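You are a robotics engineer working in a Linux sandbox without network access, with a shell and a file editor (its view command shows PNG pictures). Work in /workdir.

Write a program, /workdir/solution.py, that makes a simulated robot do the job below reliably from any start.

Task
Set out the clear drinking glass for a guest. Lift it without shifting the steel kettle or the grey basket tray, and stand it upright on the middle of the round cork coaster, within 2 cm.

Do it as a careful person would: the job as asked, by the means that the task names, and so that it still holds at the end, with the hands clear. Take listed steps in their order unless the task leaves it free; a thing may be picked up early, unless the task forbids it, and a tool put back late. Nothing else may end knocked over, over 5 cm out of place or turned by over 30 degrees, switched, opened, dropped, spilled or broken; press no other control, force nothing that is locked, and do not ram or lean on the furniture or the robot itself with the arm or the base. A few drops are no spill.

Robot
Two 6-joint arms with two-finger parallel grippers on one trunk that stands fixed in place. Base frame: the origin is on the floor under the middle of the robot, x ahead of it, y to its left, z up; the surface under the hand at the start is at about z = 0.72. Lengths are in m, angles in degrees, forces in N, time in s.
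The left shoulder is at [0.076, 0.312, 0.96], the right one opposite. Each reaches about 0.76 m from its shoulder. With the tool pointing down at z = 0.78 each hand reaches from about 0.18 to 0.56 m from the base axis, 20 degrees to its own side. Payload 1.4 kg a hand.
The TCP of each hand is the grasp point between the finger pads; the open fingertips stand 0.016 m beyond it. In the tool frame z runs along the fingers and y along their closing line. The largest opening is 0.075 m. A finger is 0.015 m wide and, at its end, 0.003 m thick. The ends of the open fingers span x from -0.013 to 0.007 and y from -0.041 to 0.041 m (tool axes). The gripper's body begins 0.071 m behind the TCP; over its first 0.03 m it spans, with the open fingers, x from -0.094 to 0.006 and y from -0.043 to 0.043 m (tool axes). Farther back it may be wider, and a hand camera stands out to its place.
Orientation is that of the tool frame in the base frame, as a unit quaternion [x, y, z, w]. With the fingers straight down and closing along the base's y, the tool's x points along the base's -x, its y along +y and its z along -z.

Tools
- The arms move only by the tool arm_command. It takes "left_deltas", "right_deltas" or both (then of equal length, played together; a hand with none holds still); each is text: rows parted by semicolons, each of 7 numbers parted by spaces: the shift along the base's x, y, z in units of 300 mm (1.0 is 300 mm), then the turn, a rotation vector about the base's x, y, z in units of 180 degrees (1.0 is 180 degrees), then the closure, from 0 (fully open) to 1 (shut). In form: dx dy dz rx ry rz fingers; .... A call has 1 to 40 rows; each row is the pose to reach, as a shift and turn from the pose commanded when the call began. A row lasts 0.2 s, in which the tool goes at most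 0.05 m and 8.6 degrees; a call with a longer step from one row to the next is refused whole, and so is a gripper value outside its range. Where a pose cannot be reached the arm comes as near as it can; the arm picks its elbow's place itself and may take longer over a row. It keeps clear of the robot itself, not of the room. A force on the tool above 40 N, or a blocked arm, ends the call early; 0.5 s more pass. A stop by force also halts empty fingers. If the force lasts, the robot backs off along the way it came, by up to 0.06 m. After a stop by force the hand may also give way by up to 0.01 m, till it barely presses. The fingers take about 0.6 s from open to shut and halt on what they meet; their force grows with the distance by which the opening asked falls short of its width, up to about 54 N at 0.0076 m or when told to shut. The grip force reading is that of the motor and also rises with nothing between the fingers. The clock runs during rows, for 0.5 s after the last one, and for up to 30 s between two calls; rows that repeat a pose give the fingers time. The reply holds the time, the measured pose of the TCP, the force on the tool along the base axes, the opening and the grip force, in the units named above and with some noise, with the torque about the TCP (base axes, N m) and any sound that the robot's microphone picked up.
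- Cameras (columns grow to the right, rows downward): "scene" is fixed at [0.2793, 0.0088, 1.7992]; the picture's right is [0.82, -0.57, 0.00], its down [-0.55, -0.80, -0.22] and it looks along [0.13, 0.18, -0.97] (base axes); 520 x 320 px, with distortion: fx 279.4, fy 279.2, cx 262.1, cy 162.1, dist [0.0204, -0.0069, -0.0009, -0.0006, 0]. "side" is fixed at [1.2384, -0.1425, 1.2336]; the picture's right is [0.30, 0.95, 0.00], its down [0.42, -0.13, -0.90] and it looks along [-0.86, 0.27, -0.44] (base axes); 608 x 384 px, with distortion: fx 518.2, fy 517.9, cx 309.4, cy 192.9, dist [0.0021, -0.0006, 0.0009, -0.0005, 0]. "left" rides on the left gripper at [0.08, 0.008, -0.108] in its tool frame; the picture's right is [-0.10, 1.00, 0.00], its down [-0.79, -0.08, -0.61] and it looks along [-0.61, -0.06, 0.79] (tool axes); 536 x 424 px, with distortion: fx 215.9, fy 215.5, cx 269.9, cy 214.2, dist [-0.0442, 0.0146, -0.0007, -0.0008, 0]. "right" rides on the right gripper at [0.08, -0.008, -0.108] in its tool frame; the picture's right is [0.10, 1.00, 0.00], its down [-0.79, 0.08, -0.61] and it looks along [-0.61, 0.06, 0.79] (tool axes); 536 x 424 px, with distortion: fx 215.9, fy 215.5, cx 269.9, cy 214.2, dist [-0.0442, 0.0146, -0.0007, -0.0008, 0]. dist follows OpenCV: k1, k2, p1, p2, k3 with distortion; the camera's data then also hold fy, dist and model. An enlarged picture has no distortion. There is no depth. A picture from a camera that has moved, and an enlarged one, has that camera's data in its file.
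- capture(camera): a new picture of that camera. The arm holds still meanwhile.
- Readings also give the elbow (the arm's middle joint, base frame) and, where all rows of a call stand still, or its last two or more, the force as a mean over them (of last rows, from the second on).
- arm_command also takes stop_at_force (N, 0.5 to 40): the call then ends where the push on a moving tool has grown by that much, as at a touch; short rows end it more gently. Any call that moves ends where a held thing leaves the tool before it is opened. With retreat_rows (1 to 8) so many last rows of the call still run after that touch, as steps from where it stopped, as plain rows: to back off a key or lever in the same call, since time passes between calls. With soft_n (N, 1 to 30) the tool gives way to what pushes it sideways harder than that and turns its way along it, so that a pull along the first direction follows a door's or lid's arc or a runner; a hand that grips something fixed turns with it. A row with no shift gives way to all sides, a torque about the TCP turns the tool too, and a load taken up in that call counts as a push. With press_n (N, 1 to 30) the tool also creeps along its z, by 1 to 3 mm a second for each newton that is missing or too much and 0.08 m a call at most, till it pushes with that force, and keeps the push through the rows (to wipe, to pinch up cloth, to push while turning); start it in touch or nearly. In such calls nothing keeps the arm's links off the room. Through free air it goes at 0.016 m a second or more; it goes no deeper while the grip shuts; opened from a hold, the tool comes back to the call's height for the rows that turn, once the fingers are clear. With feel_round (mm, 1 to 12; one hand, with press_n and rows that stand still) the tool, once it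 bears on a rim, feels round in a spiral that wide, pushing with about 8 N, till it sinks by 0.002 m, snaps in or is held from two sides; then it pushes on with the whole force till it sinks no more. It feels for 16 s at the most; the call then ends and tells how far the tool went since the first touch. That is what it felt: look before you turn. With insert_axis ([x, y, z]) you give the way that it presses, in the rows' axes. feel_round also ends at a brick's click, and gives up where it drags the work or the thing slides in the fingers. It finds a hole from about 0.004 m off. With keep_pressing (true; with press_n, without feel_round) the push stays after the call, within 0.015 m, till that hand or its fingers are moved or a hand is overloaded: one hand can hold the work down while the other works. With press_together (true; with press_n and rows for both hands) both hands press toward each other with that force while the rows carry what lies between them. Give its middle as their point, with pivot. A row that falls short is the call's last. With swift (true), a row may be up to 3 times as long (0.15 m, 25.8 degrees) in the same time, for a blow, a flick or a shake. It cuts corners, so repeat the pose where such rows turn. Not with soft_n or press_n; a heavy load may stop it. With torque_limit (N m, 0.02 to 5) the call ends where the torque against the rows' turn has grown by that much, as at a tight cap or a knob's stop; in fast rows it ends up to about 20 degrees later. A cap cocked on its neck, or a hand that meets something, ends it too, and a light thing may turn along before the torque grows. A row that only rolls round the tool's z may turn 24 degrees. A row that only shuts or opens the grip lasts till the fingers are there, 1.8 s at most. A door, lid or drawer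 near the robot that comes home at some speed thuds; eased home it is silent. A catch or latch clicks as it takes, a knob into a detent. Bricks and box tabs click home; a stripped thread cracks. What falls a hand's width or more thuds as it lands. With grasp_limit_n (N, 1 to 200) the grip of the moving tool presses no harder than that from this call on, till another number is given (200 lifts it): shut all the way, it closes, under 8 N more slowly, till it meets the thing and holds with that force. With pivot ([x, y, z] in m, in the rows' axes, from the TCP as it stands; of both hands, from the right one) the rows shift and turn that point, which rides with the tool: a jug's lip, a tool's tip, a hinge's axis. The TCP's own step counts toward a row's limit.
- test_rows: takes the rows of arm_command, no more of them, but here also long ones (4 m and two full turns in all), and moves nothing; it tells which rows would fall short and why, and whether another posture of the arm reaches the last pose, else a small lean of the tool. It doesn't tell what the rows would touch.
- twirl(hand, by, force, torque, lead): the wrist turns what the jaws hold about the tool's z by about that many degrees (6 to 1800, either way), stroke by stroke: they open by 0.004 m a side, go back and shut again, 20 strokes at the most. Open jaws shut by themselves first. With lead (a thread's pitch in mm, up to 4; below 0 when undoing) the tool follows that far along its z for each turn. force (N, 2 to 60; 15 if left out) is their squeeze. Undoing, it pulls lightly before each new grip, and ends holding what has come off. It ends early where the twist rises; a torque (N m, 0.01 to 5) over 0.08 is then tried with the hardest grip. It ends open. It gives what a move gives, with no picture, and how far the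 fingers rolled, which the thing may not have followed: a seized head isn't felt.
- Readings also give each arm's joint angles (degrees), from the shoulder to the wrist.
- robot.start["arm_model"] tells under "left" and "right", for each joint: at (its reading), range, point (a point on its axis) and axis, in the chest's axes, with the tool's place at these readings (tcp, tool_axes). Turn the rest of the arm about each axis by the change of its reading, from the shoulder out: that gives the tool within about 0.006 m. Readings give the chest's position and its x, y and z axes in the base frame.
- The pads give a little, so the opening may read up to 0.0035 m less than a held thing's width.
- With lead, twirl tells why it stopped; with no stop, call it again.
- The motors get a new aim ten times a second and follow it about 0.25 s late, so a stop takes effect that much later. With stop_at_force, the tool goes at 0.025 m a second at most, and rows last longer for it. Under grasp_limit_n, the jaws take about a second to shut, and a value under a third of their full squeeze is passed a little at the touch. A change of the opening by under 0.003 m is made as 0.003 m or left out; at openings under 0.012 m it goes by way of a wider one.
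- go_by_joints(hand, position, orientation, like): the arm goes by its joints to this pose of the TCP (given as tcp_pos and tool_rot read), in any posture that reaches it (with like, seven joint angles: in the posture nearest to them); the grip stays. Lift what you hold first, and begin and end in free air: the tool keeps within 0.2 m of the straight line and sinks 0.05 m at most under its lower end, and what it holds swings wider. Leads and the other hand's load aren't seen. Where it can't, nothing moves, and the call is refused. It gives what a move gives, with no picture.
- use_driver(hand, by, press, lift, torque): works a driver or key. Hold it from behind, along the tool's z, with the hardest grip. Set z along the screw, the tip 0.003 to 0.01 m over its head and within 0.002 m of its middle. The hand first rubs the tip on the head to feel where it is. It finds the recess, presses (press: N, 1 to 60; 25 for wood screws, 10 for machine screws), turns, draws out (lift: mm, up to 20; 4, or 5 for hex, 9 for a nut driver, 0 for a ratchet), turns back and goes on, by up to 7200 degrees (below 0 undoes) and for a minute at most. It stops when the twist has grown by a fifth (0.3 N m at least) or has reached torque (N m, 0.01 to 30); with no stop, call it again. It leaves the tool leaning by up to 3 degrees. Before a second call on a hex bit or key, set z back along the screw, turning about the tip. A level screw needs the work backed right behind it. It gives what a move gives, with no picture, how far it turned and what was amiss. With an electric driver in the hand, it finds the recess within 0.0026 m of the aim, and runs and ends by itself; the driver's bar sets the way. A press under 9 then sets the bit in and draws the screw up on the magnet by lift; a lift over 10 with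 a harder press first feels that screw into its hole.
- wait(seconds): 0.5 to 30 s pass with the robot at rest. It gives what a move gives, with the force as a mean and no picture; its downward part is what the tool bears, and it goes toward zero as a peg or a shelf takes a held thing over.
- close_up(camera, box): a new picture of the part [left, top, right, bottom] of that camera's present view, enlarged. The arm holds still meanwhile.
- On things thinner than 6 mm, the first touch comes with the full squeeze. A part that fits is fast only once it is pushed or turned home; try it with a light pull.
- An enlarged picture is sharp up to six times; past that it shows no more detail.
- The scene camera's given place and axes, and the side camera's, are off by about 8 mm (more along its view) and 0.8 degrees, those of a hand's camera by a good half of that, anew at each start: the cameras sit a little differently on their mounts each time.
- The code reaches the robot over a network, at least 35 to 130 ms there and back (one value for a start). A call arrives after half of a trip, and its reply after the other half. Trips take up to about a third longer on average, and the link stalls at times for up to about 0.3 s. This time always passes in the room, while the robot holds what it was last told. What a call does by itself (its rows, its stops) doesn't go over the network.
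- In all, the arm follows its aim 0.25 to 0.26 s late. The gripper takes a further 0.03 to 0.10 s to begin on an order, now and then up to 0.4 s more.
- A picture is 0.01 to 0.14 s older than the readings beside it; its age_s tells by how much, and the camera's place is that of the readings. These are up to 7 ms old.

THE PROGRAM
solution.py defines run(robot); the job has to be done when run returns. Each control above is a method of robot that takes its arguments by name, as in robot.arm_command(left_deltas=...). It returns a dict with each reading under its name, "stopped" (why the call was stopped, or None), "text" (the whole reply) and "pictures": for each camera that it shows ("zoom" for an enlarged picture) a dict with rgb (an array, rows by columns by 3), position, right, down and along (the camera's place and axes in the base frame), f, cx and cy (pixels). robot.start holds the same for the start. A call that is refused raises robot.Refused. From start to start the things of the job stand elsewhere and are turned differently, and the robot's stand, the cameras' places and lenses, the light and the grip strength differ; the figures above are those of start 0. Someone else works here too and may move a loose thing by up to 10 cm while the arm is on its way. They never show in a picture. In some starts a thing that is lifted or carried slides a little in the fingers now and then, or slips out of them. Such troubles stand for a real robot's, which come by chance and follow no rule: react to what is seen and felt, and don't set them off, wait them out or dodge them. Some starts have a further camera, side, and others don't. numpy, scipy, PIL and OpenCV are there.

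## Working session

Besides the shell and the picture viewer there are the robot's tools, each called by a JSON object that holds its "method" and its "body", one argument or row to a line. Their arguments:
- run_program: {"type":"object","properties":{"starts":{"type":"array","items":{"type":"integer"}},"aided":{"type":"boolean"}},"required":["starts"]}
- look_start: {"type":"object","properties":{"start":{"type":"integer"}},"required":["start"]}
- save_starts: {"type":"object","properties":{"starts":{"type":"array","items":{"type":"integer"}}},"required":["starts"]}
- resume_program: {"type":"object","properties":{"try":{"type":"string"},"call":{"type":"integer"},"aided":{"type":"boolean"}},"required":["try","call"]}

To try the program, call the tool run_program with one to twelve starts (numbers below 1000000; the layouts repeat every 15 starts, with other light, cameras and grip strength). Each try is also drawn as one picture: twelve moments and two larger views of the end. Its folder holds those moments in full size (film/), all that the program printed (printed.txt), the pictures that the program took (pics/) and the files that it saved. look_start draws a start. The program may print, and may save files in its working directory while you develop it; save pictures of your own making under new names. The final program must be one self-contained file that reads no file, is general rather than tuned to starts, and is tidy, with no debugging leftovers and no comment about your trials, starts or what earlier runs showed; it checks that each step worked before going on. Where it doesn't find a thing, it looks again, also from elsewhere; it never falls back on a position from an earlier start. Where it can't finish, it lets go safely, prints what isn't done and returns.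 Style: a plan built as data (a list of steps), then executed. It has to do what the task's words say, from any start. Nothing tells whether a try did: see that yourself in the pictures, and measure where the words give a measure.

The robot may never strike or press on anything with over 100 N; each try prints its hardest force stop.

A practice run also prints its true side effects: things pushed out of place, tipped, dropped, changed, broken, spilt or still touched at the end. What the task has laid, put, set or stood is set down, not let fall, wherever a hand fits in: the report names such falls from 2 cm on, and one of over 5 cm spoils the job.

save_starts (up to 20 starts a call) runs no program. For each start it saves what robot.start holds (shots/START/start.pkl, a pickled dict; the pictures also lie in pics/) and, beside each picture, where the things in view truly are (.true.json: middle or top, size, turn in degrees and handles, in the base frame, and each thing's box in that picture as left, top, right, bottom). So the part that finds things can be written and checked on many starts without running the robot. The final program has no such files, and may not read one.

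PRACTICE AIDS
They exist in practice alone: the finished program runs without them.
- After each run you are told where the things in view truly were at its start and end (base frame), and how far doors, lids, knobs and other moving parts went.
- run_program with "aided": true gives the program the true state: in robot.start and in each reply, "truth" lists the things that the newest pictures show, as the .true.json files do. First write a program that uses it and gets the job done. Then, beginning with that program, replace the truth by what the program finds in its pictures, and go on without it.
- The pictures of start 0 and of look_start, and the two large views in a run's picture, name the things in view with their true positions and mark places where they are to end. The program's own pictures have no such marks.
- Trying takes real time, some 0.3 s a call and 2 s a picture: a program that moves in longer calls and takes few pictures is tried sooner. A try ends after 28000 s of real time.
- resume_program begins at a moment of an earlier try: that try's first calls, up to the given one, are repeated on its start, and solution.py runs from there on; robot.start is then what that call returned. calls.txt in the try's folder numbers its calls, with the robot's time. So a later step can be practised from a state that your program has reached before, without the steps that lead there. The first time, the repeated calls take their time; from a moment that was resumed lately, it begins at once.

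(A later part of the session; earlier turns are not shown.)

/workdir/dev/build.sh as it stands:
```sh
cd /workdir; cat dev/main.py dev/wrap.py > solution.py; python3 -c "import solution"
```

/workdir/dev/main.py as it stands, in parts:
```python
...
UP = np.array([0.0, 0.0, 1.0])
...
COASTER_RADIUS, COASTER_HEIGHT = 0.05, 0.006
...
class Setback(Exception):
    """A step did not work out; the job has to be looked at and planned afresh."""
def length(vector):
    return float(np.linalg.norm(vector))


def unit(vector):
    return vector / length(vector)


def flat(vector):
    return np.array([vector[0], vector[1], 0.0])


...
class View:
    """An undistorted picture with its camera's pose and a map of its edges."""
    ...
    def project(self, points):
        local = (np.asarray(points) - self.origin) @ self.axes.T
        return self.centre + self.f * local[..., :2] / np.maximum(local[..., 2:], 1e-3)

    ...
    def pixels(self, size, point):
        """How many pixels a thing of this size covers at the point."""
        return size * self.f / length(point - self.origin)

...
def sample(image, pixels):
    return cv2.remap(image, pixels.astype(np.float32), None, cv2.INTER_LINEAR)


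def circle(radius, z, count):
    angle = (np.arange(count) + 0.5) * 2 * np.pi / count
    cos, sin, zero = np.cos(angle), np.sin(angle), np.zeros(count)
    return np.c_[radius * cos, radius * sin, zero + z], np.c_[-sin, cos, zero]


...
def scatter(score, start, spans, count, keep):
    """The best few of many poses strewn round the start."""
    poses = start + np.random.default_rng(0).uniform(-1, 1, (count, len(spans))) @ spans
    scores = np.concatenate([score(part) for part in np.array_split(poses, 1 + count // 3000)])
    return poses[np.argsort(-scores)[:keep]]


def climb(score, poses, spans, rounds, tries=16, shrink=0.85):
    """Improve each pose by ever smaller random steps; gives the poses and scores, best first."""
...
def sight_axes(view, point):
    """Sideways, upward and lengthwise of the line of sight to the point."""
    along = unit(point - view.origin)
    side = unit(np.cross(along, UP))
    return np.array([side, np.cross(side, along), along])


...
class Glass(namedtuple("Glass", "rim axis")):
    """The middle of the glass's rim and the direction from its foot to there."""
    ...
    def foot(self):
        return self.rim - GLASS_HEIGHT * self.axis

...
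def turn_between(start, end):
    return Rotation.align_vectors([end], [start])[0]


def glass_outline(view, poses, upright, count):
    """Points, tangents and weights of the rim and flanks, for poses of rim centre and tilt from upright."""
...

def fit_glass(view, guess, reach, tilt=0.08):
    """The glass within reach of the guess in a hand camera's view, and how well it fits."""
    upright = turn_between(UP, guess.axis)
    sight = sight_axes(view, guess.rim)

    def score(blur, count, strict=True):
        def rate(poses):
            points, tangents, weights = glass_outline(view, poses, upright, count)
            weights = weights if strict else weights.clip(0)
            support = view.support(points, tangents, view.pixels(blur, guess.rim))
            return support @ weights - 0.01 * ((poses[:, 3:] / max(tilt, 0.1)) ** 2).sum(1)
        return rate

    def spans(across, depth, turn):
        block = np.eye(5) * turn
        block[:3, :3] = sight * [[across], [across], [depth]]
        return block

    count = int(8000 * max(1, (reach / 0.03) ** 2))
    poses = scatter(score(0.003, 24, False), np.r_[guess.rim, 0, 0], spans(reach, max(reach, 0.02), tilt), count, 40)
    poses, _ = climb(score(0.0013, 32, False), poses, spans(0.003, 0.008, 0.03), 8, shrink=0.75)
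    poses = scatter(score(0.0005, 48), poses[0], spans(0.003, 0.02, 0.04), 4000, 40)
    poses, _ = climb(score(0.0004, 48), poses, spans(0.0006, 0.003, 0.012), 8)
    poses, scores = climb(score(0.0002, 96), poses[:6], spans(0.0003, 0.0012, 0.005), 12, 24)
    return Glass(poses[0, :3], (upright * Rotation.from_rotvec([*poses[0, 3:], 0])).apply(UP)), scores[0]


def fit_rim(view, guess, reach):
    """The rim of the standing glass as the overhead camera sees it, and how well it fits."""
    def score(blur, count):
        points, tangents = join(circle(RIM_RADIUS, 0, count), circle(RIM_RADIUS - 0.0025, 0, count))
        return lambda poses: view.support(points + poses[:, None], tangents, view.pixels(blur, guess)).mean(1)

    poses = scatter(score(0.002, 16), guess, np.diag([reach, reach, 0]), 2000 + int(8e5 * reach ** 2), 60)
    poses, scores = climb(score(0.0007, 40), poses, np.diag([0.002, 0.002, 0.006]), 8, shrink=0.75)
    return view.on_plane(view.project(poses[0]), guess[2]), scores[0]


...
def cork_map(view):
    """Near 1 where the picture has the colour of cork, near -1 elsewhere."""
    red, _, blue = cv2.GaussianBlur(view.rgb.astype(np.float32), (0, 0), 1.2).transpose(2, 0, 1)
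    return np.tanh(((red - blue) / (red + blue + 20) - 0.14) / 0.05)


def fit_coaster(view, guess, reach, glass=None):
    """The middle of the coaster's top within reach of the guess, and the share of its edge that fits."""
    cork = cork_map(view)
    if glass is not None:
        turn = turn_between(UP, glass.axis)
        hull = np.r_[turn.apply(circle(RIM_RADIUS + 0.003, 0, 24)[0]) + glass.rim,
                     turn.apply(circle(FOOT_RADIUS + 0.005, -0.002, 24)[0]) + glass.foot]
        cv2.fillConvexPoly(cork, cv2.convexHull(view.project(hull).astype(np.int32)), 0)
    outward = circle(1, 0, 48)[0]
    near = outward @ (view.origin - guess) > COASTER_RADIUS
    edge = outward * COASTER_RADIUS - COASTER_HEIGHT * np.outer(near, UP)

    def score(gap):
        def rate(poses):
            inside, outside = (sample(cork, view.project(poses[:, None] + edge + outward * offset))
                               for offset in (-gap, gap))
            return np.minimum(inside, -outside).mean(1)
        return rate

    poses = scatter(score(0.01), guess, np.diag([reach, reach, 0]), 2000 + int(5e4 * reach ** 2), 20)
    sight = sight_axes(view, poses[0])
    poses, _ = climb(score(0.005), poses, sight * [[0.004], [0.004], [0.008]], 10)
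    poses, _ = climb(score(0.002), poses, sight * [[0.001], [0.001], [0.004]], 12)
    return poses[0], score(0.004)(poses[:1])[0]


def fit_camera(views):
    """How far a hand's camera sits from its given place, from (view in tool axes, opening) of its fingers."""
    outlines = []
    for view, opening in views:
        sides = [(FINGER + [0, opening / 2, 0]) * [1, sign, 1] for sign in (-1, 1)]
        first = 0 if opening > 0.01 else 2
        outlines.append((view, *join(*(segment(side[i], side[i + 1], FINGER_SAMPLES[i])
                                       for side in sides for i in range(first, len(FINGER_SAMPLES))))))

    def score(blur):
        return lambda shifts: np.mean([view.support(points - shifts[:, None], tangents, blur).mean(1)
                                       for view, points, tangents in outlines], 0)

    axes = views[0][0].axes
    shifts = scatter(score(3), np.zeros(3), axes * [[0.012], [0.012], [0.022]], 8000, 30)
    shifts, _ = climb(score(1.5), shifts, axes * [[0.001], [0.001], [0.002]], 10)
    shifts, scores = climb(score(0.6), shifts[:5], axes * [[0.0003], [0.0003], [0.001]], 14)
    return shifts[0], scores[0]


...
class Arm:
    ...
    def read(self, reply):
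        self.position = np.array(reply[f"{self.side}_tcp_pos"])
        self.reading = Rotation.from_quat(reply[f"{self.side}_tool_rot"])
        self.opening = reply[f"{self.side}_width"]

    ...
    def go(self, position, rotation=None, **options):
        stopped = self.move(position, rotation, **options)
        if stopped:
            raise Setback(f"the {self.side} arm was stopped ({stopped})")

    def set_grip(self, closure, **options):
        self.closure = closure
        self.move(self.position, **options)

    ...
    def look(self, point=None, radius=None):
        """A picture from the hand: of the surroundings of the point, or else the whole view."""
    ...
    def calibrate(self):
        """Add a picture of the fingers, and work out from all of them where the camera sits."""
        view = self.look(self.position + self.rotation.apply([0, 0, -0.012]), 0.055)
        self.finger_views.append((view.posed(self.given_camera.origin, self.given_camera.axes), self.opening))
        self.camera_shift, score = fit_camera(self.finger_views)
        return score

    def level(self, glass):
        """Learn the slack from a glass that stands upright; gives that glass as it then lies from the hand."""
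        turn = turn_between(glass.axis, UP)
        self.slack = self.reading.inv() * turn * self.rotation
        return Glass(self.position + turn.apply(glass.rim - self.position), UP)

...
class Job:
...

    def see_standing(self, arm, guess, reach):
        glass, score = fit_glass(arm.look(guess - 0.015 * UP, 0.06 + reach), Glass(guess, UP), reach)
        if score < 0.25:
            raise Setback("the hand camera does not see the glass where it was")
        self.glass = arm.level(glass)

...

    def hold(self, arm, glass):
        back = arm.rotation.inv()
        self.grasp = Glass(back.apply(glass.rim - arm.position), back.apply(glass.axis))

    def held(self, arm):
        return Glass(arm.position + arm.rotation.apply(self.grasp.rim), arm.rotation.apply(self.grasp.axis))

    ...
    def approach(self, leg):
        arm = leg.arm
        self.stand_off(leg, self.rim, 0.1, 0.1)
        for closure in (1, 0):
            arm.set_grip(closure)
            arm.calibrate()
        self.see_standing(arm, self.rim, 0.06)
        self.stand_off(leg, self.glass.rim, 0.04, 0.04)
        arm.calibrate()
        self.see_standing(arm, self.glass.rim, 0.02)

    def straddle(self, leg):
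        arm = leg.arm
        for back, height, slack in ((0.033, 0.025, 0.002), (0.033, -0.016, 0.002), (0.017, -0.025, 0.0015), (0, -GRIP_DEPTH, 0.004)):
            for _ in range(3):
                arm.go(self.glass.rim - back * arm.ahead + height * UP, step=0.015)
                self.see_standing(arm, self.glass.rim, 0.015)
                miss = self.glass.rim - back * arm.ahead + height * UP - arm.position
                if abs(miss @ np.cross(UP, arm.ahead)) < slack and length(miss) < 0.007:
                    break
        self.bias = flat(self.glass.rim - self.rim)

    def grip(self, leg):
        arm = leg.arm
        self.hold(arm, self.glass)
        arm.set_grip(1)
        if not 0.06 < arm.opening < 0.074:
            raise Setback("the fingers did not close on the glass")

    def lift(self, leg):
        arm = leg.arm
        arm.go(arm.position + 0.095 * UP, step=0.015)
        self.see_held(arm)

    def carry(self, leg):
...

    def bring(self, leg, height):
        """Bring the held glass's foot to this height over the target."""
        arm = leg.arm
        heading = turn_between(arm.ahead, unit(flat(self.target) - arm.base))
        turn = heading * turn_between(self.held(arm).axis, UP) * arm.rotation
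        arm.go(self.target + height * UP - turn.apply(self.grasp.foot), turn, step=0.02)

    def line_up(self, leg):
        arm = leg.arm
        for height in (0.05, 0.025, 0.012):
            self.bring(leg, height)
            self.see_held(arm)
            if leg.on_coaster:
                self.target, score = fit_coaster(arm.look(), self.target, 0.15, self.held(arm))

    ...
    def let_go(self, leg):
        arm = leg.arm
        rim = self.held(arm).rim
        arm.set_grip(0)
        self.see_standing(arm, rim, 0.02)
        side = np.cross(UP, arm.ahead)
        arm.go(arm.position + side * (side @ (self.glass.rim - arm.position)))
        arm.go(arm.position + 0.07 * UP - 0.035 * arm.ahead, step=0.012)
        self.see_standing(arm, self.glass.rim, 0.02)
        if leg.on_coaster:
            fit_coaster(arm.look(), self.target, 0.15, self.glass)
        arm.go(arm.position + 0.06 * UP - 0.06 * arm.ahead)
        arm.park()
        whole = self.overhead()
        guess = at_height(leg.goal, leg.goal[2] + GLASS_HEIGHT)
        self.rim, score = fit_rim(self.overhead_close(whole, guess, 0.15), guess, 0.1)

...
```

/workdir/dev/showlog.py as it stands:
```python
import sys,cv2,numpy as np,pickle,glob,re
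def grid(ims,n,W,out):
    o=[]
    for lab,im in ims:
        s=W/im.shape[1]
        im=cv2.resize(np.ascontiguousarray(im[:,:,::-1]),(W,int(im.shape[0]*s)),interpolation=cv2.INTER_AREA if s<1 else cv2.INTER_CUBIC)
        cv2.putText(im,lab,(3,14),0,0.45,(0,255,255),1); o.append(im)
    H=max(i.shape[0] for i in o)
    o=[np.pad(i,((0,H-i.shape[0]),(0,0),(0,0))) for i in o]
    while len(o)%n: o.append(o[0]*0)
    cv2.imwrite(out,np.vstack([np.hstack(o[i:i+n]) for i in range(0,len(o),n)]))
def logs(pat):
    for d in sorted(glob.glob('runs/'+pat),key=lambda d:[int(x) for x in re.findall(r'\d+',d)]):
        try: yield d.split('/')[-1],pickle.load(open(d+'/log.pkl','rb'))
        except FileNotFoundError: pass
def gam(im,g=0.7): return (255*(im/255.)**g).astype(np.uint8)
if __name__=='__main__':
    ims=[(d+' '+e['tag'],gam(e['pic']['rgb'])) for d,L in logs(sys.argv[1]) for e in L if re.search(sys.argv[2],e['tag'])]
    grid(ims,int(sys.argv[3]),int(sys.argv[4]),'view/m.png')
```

View /workdir/view/m.png

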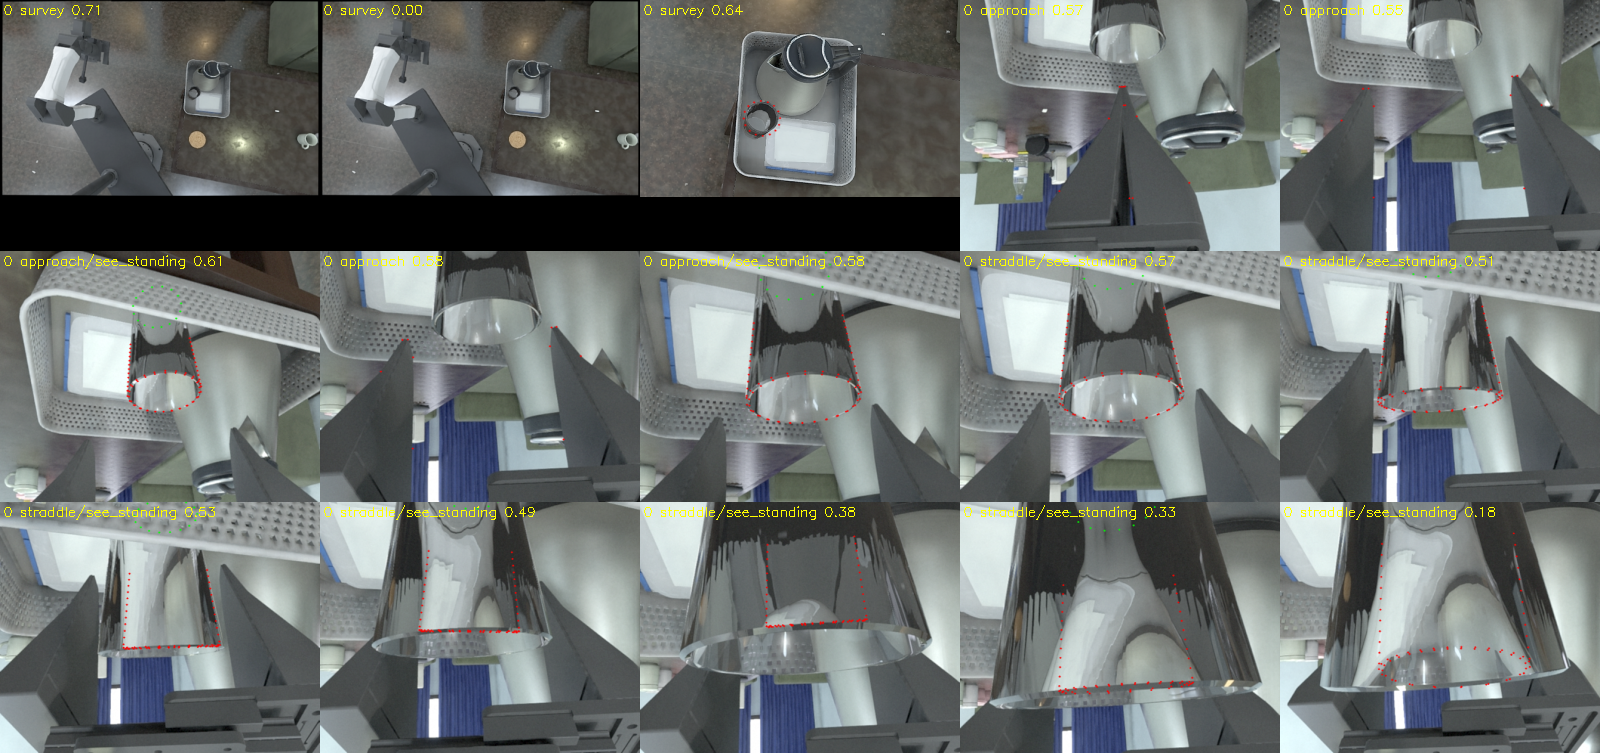

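```bash
cd /workdir; cat runs/007_start0/calls.txt | cut -c1-120; ls runs/007_start0 runs/007_start0/film; python3 - <<'E'
import pickle
L=pickle.load(open('runs/007_start0/log.pkl','rb'))
for e in L:
    if 'n' in e:
        T={t['name']:t for t in e['out'].get('truth',[]) if 'centre' in t}
        print(e['n'],e['kind'],[(k[:8],T[k]['centre'],T[k].get('tilt')) for k in T if k in('drinking glass','steel kettle','grey basket tray')])
print(L[-3]['out']['text'][:900])
E
```

```text
1 2.6 s arm_command
2 5.5 s arm_command
3 5.6 s capture
4 6.6 s close_up
5 10.7 s arm_command
6 12.4 s arm_command
7 12.4 s close_up
8 14.3 s arm_command
9 14.3 s close_up
10 14.6 s close_up
11 17.1 s arm_command
12 17.2 s close_up
13 17.6 s close_up
14 19.4 s arm_command
15 19.5 s close_up
16 21.5 s arm_command
17 21.5 s close_up
18 23.3 s arm_command
19 23.4 s close_up
20 25.4 s arm_command
21 25.4 s close_up
22 27.2 s arm_command
23 27.2 s close_up
24 28.9 s arm_command
25 28.9 s close_up
26 30.7 s arm_command
27 30.7 s close_up
runs/007_start0:
calls.txt
film
film.png
log.pkl
pics
printed.txt
solution.py

runs/007_start0/film:
00_0s.png
01_6s.png
02_6s.png
03_6s.png
04_11s.png
05_11s.png
06_17s.png
07_17s.png
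08_23s.png
09_29s.png
10_29s.png
11_31s.png
1 arm_command [('drinking', [0.589, 0.121, 0.777], 0), ('steel ke', [0.743, 0.154, 0.814], 0)]
2 arm_command [('drinking', [0.589, 0.121, 0.777], 0), ('steel ke', [0.743, 0.154, 0.814], 0)]
3 capture [('drinking', [0.589, 0.121, 0.777], 0), ('steel ke', [0.743, 0.154, 0.814], 0)]
4 close_up [('drinking', [0.589, 0.121, 0.777], 0), ('steel ke', [0.743, 0.154, 0.814], 0)]
5 arm_command [('drinking', [0.589, 0.121, 0.777], 0), ('steel ke', [0.743, 0.154, 0.814], 0), ('grey bas', [0.684, 0.103, 0.754], 0)]
6 arm_command [('drinking', [0.589, 0.121, 0.777], 0), ('steel ke', [0.743, 0.154, 0.814], 0), ('grey bas', [0.684, 0.103, 0.754], 0)]
7 close_up [('drinking', [0.589, 0.121, 0.777], 0), ('steel ke', [0.743, 0.154, 0.814], 0), ('grey bas', [0.684, 0.103, 0.754], 0)]
8 arm_command [('drinking', [0.589, 0.121, 0.777], 0), ('steel ke', [0.743, 0.154, 0.814], 0), ('grey bas', [0.684, 0.103, 0.754], 0)]
9 close_up [('drinking', [0.589, 0.121, 0.777], 0), ('steel ke', [0.743, 0.154, 0.814], 0), ('grey bas', [0.684, 0.103, 0.754], 0)]
10 close_up [('drinking', [0.589, 0.121, 0.777], 0), ('steel ke', [0.743, 0.154, 0.814], 0), ('grey bas', [0.684, 0.103, 0.754], 0)]
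11 arm_command [('drinking', [0.589, 0.121, 0.777], 0), ('steel ke', [0.743, 0.154, 0.814], 0), ('grey bas', [0.684, 0.103, 0.754], 0)]
12 close_up [('drinking', [0.589, 0.121, 0.777], 0), ('steel ke', [0.743, 0.154, 0.814], 0), ('grey bas', [0.684, 0.103, 0.754], 0)]
13 close_up [('drinking', [0.589, 0.121, 0.777], 0), ('steel ke', [0.743, 0.154, 0.814], 0), ('grey bas', [0.684, 0.103, 0.754], 0)]
14 arm_command [('drinking', [0.589, 0.121, 0.777], 0), ('steel ke', [0.743, 0.154, 0.814], 0), ('grey bas', [0.684, 0.103, 0.754], 0)]
15 close_up [('drinking', [0.589, 0.121, 0.777], 0), ('steel ke', [0.743, 0.154, 0.814], 0), ('grey bas', [0.684, 0.103, 0.754], 0)]
16 arm_command [('drinking', [0.589, 0.121, 0.777], 0), ('steel ke', [0.743, 0.154, 0.814], 0), ('grey bas', [0.684, 0.103, 0.754], 0)]
17 close_up [('drinking', [0.589, 0.121, 0.777], 0), ('steel ke', [0.743, 0.154, 0.814], 0), ('grey bas', [0.684, 0.103, 0.754], 0)]
18 arm_command [('drinking', [0.589, 0.121, 0.777], 0), ('steel ke', [0.743, 0.154, 0.814], 0), ('grey bas', [0.684, 0.103, 0.754], 0)]
19 close_up [('drinking', [0.589, 0.121, 0.777], 0), ('steel ke', [0.743, 0.154, 0.814], 0), ('grey bas', [0.684, 0.103, 0.754], 0)]
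20 arm_command [('drinking', [0.589, 0.121, 0.777], 0), ('steel ke', [0.743, 0.154, 0.814], 0), ('grey bas', [0.684, 0.103, 0.754], 0)]
21 close_up [('drinking', [0.589, 0.121, 0.777], 0), ('steel ke', [0.743, 0.154, 0.814], 0), ('grey bas', [0.684, 0.103, 0.754], 0)]
22 arm_command [('drinking', [0.592, 0.121, 0.777], 0), ('steel ke', [0.765, 0.146, 0.814], 0), ('grey bas', [0.687, 0.102, 0.754], 0)]
23 close_up [('drinking', [0.592, 0.121, 0.777], 0), ('steel ke', [0.765, 0.146, 0.814], 0), ('grey bas', [0.687, 0.102, 0.754], 0)]
24 arm_command [('drinking', [0.621, 0.118, 0.777], 0), ('steel ke', [0.794, 0.14, 0.814], 0), ('grey bas', [0.716, 0.098, 0.754], 0)]
25 close_up [('drinking', [0.621, 0.118, 0.777], 0), ('steel ke', [0.794, 0.14, 0.814], 0), ('grey bas', [0.716, 0.098, 0.754], 0)]
26 arm_command [('drinking', [0.628, 0.118, 0.777], 0), ('steel ke', [0.801, 0.139, 0.814], 0), ('grey bas', [0.723, 0.097, 0.754], 0)]
27 close_up [('drinking', [0.628, 0.118, 0.777], 0), ('steel ke', [0.801, 0.139, 0.814], 0), ('grey bas', [0.723, 0.097, 0.754], 0)]
t: 30.7
left_tcp_pos: [0.6842, 0.0967, 0.7966]
left_tool_rot: [0.154, 0.926, -0.05, 0.342]
left_force: [-3.0, -0.7, 6.4]
left_mean force: [-4.06, -0.92, 7.57]
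left_ft_torque: [0.16, -0.81, 0.25]
left_width: 0.0749
left_grip_force: 0.1
left_joint angles: [18.2, 84.4, 0.0, 14.4, 40.8, 90.3, -0.9]
left_elbow: [0.3289, 0.2121, 0.9861]
right_tcp_pos: [0.2351, -0.4761, 1.0189]
right_tool_rot: [0.377, 0.91, -0.07, 0.16]
right_force: [0.0, 0.7, -1.0]
right_mean force: [-0.49, 1.29, -1.09]
right_ft_torque: [-0.02, 0.06, -0.09]
right_width: 0.0749
right_grip_force: 0.1
right_joint angles: [-44.9, -13.5, 0.0, 107.4, 66.0, 90.4, 0.1]
right_elbow: [0.031, -0.2711, 1.2171]
left joints allow a turn about the tool's z of: [120.0, 0.0]
chest position: [-0.0003, -0.0001, 0.9602]
chest axes: [[1.0, 0.0, 0.0003], [0.0, 1.0, 0.0], [-0.0003, 0.0, 1.0]]
```

```bash
cd /workdir; cat > dev/t7.py <<'E'
import sys; sys.path.insert(0,'dev')
from rep import *
L=pickle.load(open('runs/007_start0/log.pkl','rb'))
e=[e for e in L if e['kind']=='fit_coaster'][0]; v=View(e['args'][0]); c=cork_map(v)
u=v.project(np.array([.455,-.117,.726])).astype(int)
print(np.round(c[u[1],u[0]-22:u[0]+22:2],1)); print(v.rgb[u[1],u[0]-22:u[0]+22:4].tolist())
E
python3 dev/t7.py
```

```text
[-0.9 -0.9 -0.8 -0.7  0.4  0.9  1.   1.   1.   1.   1.   1.   1.   1.   1.   1.   1.   1.   0.9  0.8 -0.5 -0.7]
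[[45, 42, 38], [39, 36, 31], [42, 38, 30], [160, 131, 92], [171, 141, 102], [165, 136, 96], [165, 136, 94], [168, 138, 96], [157, 128, 87], [172, 151, 119], [42, 39, 33]]
```

```bash
cd /workdir; python3 - <<'E'
s=open('dev/main.py').read()
a=s.index('def fit_glass('); b=s.index('def fit_rim(')
s=s[:a]+'''def fit_glass(view, guess, reach, tilt):
    """The glass in a hand camera's view, within about reach (m) and tilt (rad) of the guess, and how well it fits."""
    upright = turn_between(UP, guess.axis)
    sight = sight_axes(view, guess.rim)
    start, limits = np.r_[guess.rim, 0, 0], np.array([reach] * 3 + [tilt] * 2)

    def score(blur, count, strict=True):
        def rate(poses):
            points, tangents, weights = glass_outline(view, poses, upright, count)
            support = view.support(points, tangents, view.pixels(blur, guess.rim))
            return support @ (weights if strict else weights.clip(0)) - 0.02 * (((poses - start) / limits) ** 2).sum(1)
        return rate

    def spans(across, depth, turn):
        block = np.eye(5) * min(turn, tilt)
        block[:3, :3] = sight * np.minimum([[across], [across], [depth]], reach)
        return block

    poses = start[None]
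    if reach > 0.005:
        count = int(8000 * max(1, (reach / 0.03) ** 2))
        poses = scatter(score(0.003, 24, False), start, spans(reach, reach, tilt), count, 40)
        poses, _ = climb(score(0.0013, 32, False), poses, spans(0.003, 0.008, 0.03), 8, shrink=0.75)
    poses = scatter(score(0.0005, 48), poses[0], spans(0.004, 0.02, 0.04), 4000, 40)
    poses, _ = climb(score(0.0004, 48), poses, spans(0.0006, 0.003, 0.012), 8)
    poses, scores = climb(score(0.0002, 96), poses[:6], spans(0.0003, 0.0012, 0.005), 12, 24)
    return Glass(poses[0, :3], (upright * Rotation.from_rotvec([*poses[0, 3:], 0])).apply(UP)), scores[0]


'''+s[b:]
a=s.index('    outward = circle(1, 0, 48)[0]'); b=s.index('def fit_camera(')
s=s[:a]+'''    outward = circle(1, 0, 48)[0]
    pixel = 1 / view.pixels(1, guess)
    near = outward @ (view.origin - guess) > COASTER_RADIUS
    edge = outward * (COASTER_RADIUS + pixel) - COASTER_HEIGHT * np.outer(near, UP)

    def score(gap):
        def rate(poses):
            inside, outside = (sample(cork, view.project(poses[:, None] + edge + outward * offset))
                               for offset in np.array([-1, 1]) * (gap + pixel))
            return np.minimum(inside, -outside).clip(0).mean(1)
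        return rate

    poses = scatter(score(0.008), guess, np.diag([reach, reach, 0]), 2000 + int(8e4 * reach ** 2), 20)
    sight = sight_axes(view, poses[0])
    poses, _ = climb(score(0.004), poses, sight * [[0.004], [0.004], [0.008]], 10)
    poses, _ = climb(score(0.0005), poses[:5], sight * [[0.001], [0.001], [0.004]], 12)
    return poses[0], score(0.004)(poses[:1])[0]


'''+s[b:]
a=s.index('    def see_standing('); b=s.index('    def hold(')
s=s[:a]+'''    def see_standing(self, arm, guess, reach, tilt):
        glass, score = fit_glass(arm.look(guess - 0.015 * UP, 0.07 + reach), Glass(guess, UP), reach, tilt)
        if score < 0.25 or length(glass.rim - guess) > 2 * reach:
            raise Setback("the hand camera does not see the glass where it was")
        self.glass = arm.level(glass)

    def see_held(self, arm):
        guess = self.held(arm)
        glass, score = fit_glass(arm.look(guess.rim - 0.045 * guess.axis, 0.085), guess, 0.004, 0.04)
        self.hold(arm, glass)

'''+s[b:]
s=s.replace("self.see_standing(arm, self.rim, 0.06)","self.see_standing(arm, self.rim, 0.06, 0.1)")
s=s.replace("""        arm.calibrate()
        self.see_standing(arm, self.glass.rim, 0.02)""","""        arm.calibrate()
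        self.see_standing(arm, self.glass.rim, 0.015, 0.04)""")
s=s.replace("self.see_standing(arm, self.glass.rim, 0.015)","self.see_standing(arm, self.glass.rim, 0.004, 0.02)")
s=s.replace("self.see_standing(arm, rim, 0.02)","self.see_standing(arm, rim, 0.008, 0.06)")
s=s.replace("self.see_standing(arm, self.glass.rim, 0.02)","self.see_standing(arm, self.glass.rim, 0.02, 0.08)")
s=s.replace("""        arm.set_grip(1)
        if not""","""        arm.set_grip(1)
        self.see_held(arm)
        if not""")
open('dev/main.py','w').write(s)
E
sh dev/build.sh
```

```text
(no output)
```

{"method": "run_program", "body": {
  "starts": [0],
  "aided": true
}}

```text
start 0: the program ran to its end; ended at 61 s after 52 calls; force stops 0; side effects: none; picture: runs/008_start0/film.png
truly, at the start (base frame, m): drinking glass middle [0.589, 0.121, 0.777], turned -35.0 degrees; coaster top [0.455, -0.117, 0.726], turned -77.0 degrees; steel kettle middle [0.743, 0.154, 0.814], turned -28.0 degrees; coaster middle [0.455, -0.117, 0.723], turned -77.0 degrees; left zip lip middle [0.569, 0.017, 0.726], turned -41.0 degrees; middle zip lip middle [0.613, -0.022, 0.726], turned -41.0 degrees; right zip lip middle [0.658, -0.061, 0.726], turned -41.0 degrees; clear zip bag middle [0.655, 0.025, 0.729]; paper napkin middle [0.653, 0.022, 0.725], its own corners [[0.584, 0.028, 0.724], [0.678, -0.043, 0.725], [0.722, 0.016, 0.725], [0.628, 0.087, 0.725]], 100% lying open; paper napkin middle [0.663, 0.025, 0.724], its own corners [[0.595, 0.041, 0.724], [0.678, -0.043, 0.724], [0.731, 0.01, 0.724], [0.647, 0.093, 0.724]], 100% lying open
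truly, at the end (base frame, m): drinking glass middle [0.457, -0.119, 0.78], turned -63.0 degrees; coaster top [0.456, -0.118, 0.726], turned -77.0 degrees; steel kettle middle [0.743, 0.154, 0.814], turned -28.0 degrees
truly, parts that move: kettle lid turns from 0 (shut) to 82 (open) degrees: -0 at the start, -0 to -0 on the way, -0 at the end; kettle switch turns from 0 (shut) to 14 (open) degrees: 0 at the start, 0 to 0 on the way, 0 at the end
```

```bash
cd /workdir; python3 dev/rep.py '008*' 'straddle|grip|lift|carry|line|set_|let' | cut -c1-170
```

```text
14 straddle l d[9.1, 0.3, -15.3] r[0.0, 0.0, 0.0] -> [563.1, 131.3, 852.7] F[-5.4, 1.7, 0.0] w0.0749 g0.1 
   fit_glass 0.55 rim[595.6, 121.1, 827.7] rel[33.7, 0.3, -24.6] lean[0.1, -0.1] slack[-0.3, 0.2, 0.2]
16 straddle l d[0.7, 0.0, -40.6] r[0.0, 0.0, 0.0] -> [568.4, 130.1, 817.4] F[2.6, -2.3, 2.1] w0.0749 g0.1 
   fit_glass 0.50 rim[595.1, 120.2, 828.3] rel[28.3, -1.2, 11.2] lean[0.0, -0.1] slack[-0.2, 0.2, 0.1]
18 straddle l d[10.3, -4.7, -13.8] r[0.0, 0.0, 0.0] -> [574.6, 127.3, 798.5] F[-4.2, 1.3, 0.2] w0.0749 g0.1 
   fit_glass 0.50 rim[595.5, 119.5, 829.1] rel[21.8, -1.4, 30.7] lean[0.3, -0.2] slack[-0.1, 0.1, 0.1]
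20 straddle l d[4.0, -2.7, 5.8] r[0.0, 0.0, 0.0] -> [582.5, 124.0, 806.7] F[-4.6, 1.7, 0.7] w0.0749 g0.0 
   fit_glass 0.51 rim[594.4, 118.2, 829.0] rel[12.6, -1.9, 22.6] lean[-0.0, -0.3] slack[0.0, -0.1, -0.0]
22 straddle l d[-4.7, -0.2, -2.3] r[0.0, 0.0, 0.0] -> [578.0, 124.5, 801.8] F[1.8, -1.2, 0.6] w0.0749 g0.0 
   fit_glass 0.51 rim[594.4, 118.1, 829.3] rel[17.3, -1.4, 27.8] lean[0.0, 0.1] slack[0.3, -0.1, -0.2]
24 straddle l d[15.9, -6.9, -4.2] r[0.0, 0.0, 0.0] -> [593.5, 118.7, 800.1] F[-5.3, 2.2, 0.8] w0.0749 g0.1 
   fit_glass 0.52 rim[593.5, 117.3, 829.7] rel[-0.4, -1.5, 29.7] lean[0.1, 0.0] slack[0.3, -0.1, -0.2]
26 grip l d[0.0, 0.0, 0.0] r[0.0, 0.0, 0.0] -> [593.5, 118.4, 800.2] F[-1.8, -0.2, 0.9] w0.0675 g54.2 
   fit_glass 0.52 rim[593.3, 118.3, 829.9] rel[-1.0, -0.3, 29.8] lean[-0.1, 0.4] slack[0.2, -0.2, -0.2]
28 lift l d[0.0, 0.0, 95.0] r[0.0, 0.0, 0.0] -> [584.4, 121.4, 866.5] F[0.1, 0.5, -4.7] w0.0675 g54.1 
   fit_glass 0.52 rim[586.8, 120.8, 896.1] rel[1.9, -0.0, 29.7] lean[3.1, 0.3] slack[0.2, -0.2, -0.2]
30 carry/bring l d[-122.4, -239.4, 0.1] r[-1.4, -2.8, -27.5] -> [466.2, -115.9, 883.6] F[-4.6, 5.7, -3.8] w0.0675 g53.9 
31 line_up/bring l d[-3.6, -2.1, -30.7] r[1.1, 0.8, 0.1] -> [463.1, -118.5, 855.9] F[-0.7, 1.5, -1.1] w0.0675 g54.4 
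   fit_glass 0.53 rim[463.4, -117.3, 885.6] rel[-0.6, 0.3, 29.9] lean[-0.2, 0.0] slack[0.2, -0.2, -0.2]
   fit_coaster 0.35 [456.8, -119.8, 729.7]
34 line_up/bring l d[-6.6, -2.5, -22.9] r[0.2, 0.1, -0.4] -> [456.8, -120.0, 833.5] F[-0.4, 0.3, 0.2] w0.0675 g53.9 
   fit_glass 0.53 rim[457.0, -119.5, 862.7] rel[-0.9, 0.0, 29.9] lean[0.4, -0.2] slack[0.2, -0.2, -0.2]
   fit_coaster 0.40 [457.2, -120.9, 728.9]
37 line_up/bring l d[0.4, -1.6, -13.8] r[-0.4, -0.1, -0.1] -> [457.0, -122.1, 820.5] F[-0.5, 0.6, 0.2] w0.0675 g54.0 
   fit_glass 0.53 rim[456.9, -121.0, 850.3] rel[-1.2, -0.0, 29.9] lean[-0.1, -0.3] slack[0.2, -0.2, -0.2]
   fit_coaster 0.46 [457.0, -120.5, 729.2]
40 set_down/bring l d[-0.1, 0.5, -5.1] r[-0.2, 0.3, -0.1] -> [457.3, -122.7, 816.2] F[0.0, -0.2, 0.0] w0.0675 g53.6 
41 set_down l d[0.0, 0.0, -30.0] r[0.0, 0.0, 0.0] -> [460.8, -126.1, 807.7] F[-1.2, 2.1, 0.4] w0.0675 g53.6 stopped in row 11 (left hand): the force on the tool changed b
   fit_glass 0.53 rim[460.1, -124.9, 837.1] rel[-1.9, -0.1, 29.9] lean[-0.0, -0.3] slack[0.2, -0.2, -0.2]
43 let_go l d[0.0, 0.0, 0.0] r[0.0, 0.0, 0.0] -> [460.7, -126.3, 807.7] F[-1.5, 0.6, 0.4] w0.0749 g0.0 
   fit_glass 0.55 rim[460.6, -123.1, 836.6] rel[-2.9, 1.6, 29.5] lean[-0.5, 0.6] slack[0.2, -0.2, -0.2]
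45 let_go l d[1.0, 0.9, 0.0] r[0.0, 0.0, 0.0] -> [461.0, -126.0, 807.7] F[0.8, -0.2, -0.1] w0.0749 g0.1 
46 let_go l d[-24.0, 25.5, 70.0] r[0.0, 0.0, 0.0] -> [439.3, -102.1, 871.0] F[3.7, -4.1, -0.1] w0.0749 g0.1 
   fit_glass 0.55 rim[460.8, -121.5, 836.3] rel[28.4, 1.7, -34.1] lean[-0.3, 0.2] slack[-0.2, 0.3, 0.2]
   fit_coaster 0.42 [457.8, -117.5, 729.8]
49 let_go l d[-41.2, 43.6, 60.0] r[0.0, 0.0, 0.0] -> [398.8, -58.6, 932.9] F[3.2, -2.3, -0.6] w0.0749 g0.1 
50 let_go l d[-162.1, 535.3, 87.1] r[0.3, 18.0, 91.0] -> [234.1, 476.2, 1022.2] F[-1.7, -3.2, -4.7] w0.0749 g0.1 
   fit_rim 0.66 [458.5, -122.4, 834.0]
```

View /workdir/view/m.png

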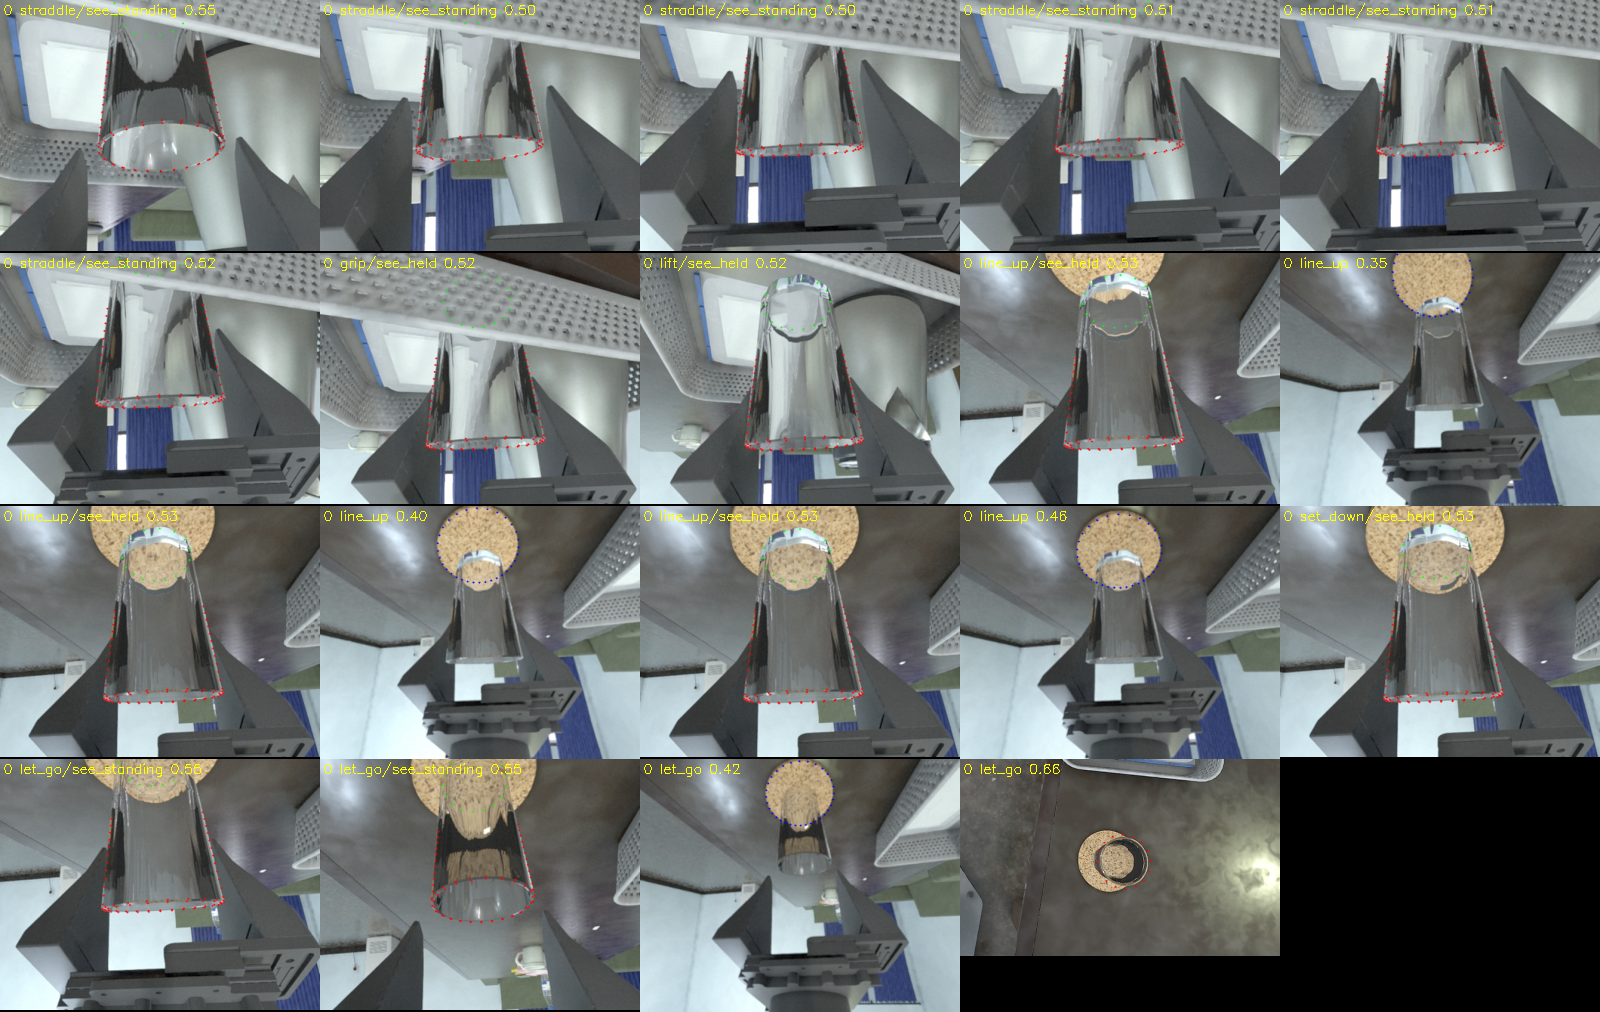

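```bash
cd /workdir; python3 - <<'E'
s=open('dev/main.py').read()
s=s.replace("""        arm.go(arm.position + 0.095 * UP, step=0.015)
        self.see_held(arm)
""","""        for height in (0.04, 0.1, 0.1):
            aim = self.glass.foot + height * UP
            if self.held(arm).foot[2] < aim[2] - 0.008:
                self.carry_to(arm, aim, step=0.015)
                self.see_held(arm)
""")
a=s.index('    def bring('); b=s.index('    def line_up(')
s=s[:a]+'''    def carry_to(self, arm, foot, step=0.02):
        """Bring the held glass's foot to this point, upright."""
        heading = turn_between(arm.ahead, unit(flat(foot) - arm.base))
        turn = heading * turn_between(self.held(arm).axis, UP) * arm.rotation
        arm.go(foot - turn.apply(self.grasp.foot), turn, step=step)

    def bring(self, leg, height):
        self.carry_to(leg.arm, self.target + height * UP)

'''+s[b:]
s=s.replace("if abs(miss @ np.cross(UP, arm.ahead)) < slack and length(miss) < 0.007:","if abs(miss @ np.cross(UP, arm.ahead)) < slack and length(miss) < 0.009:")
s=s.replace("(0.017, -0.025, 0.0015)","(0.017, -0.025, 0.002)")
open('dev/main.py','w').write(s)
E
sh dev/build.sh
```

```text
(no output)
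```

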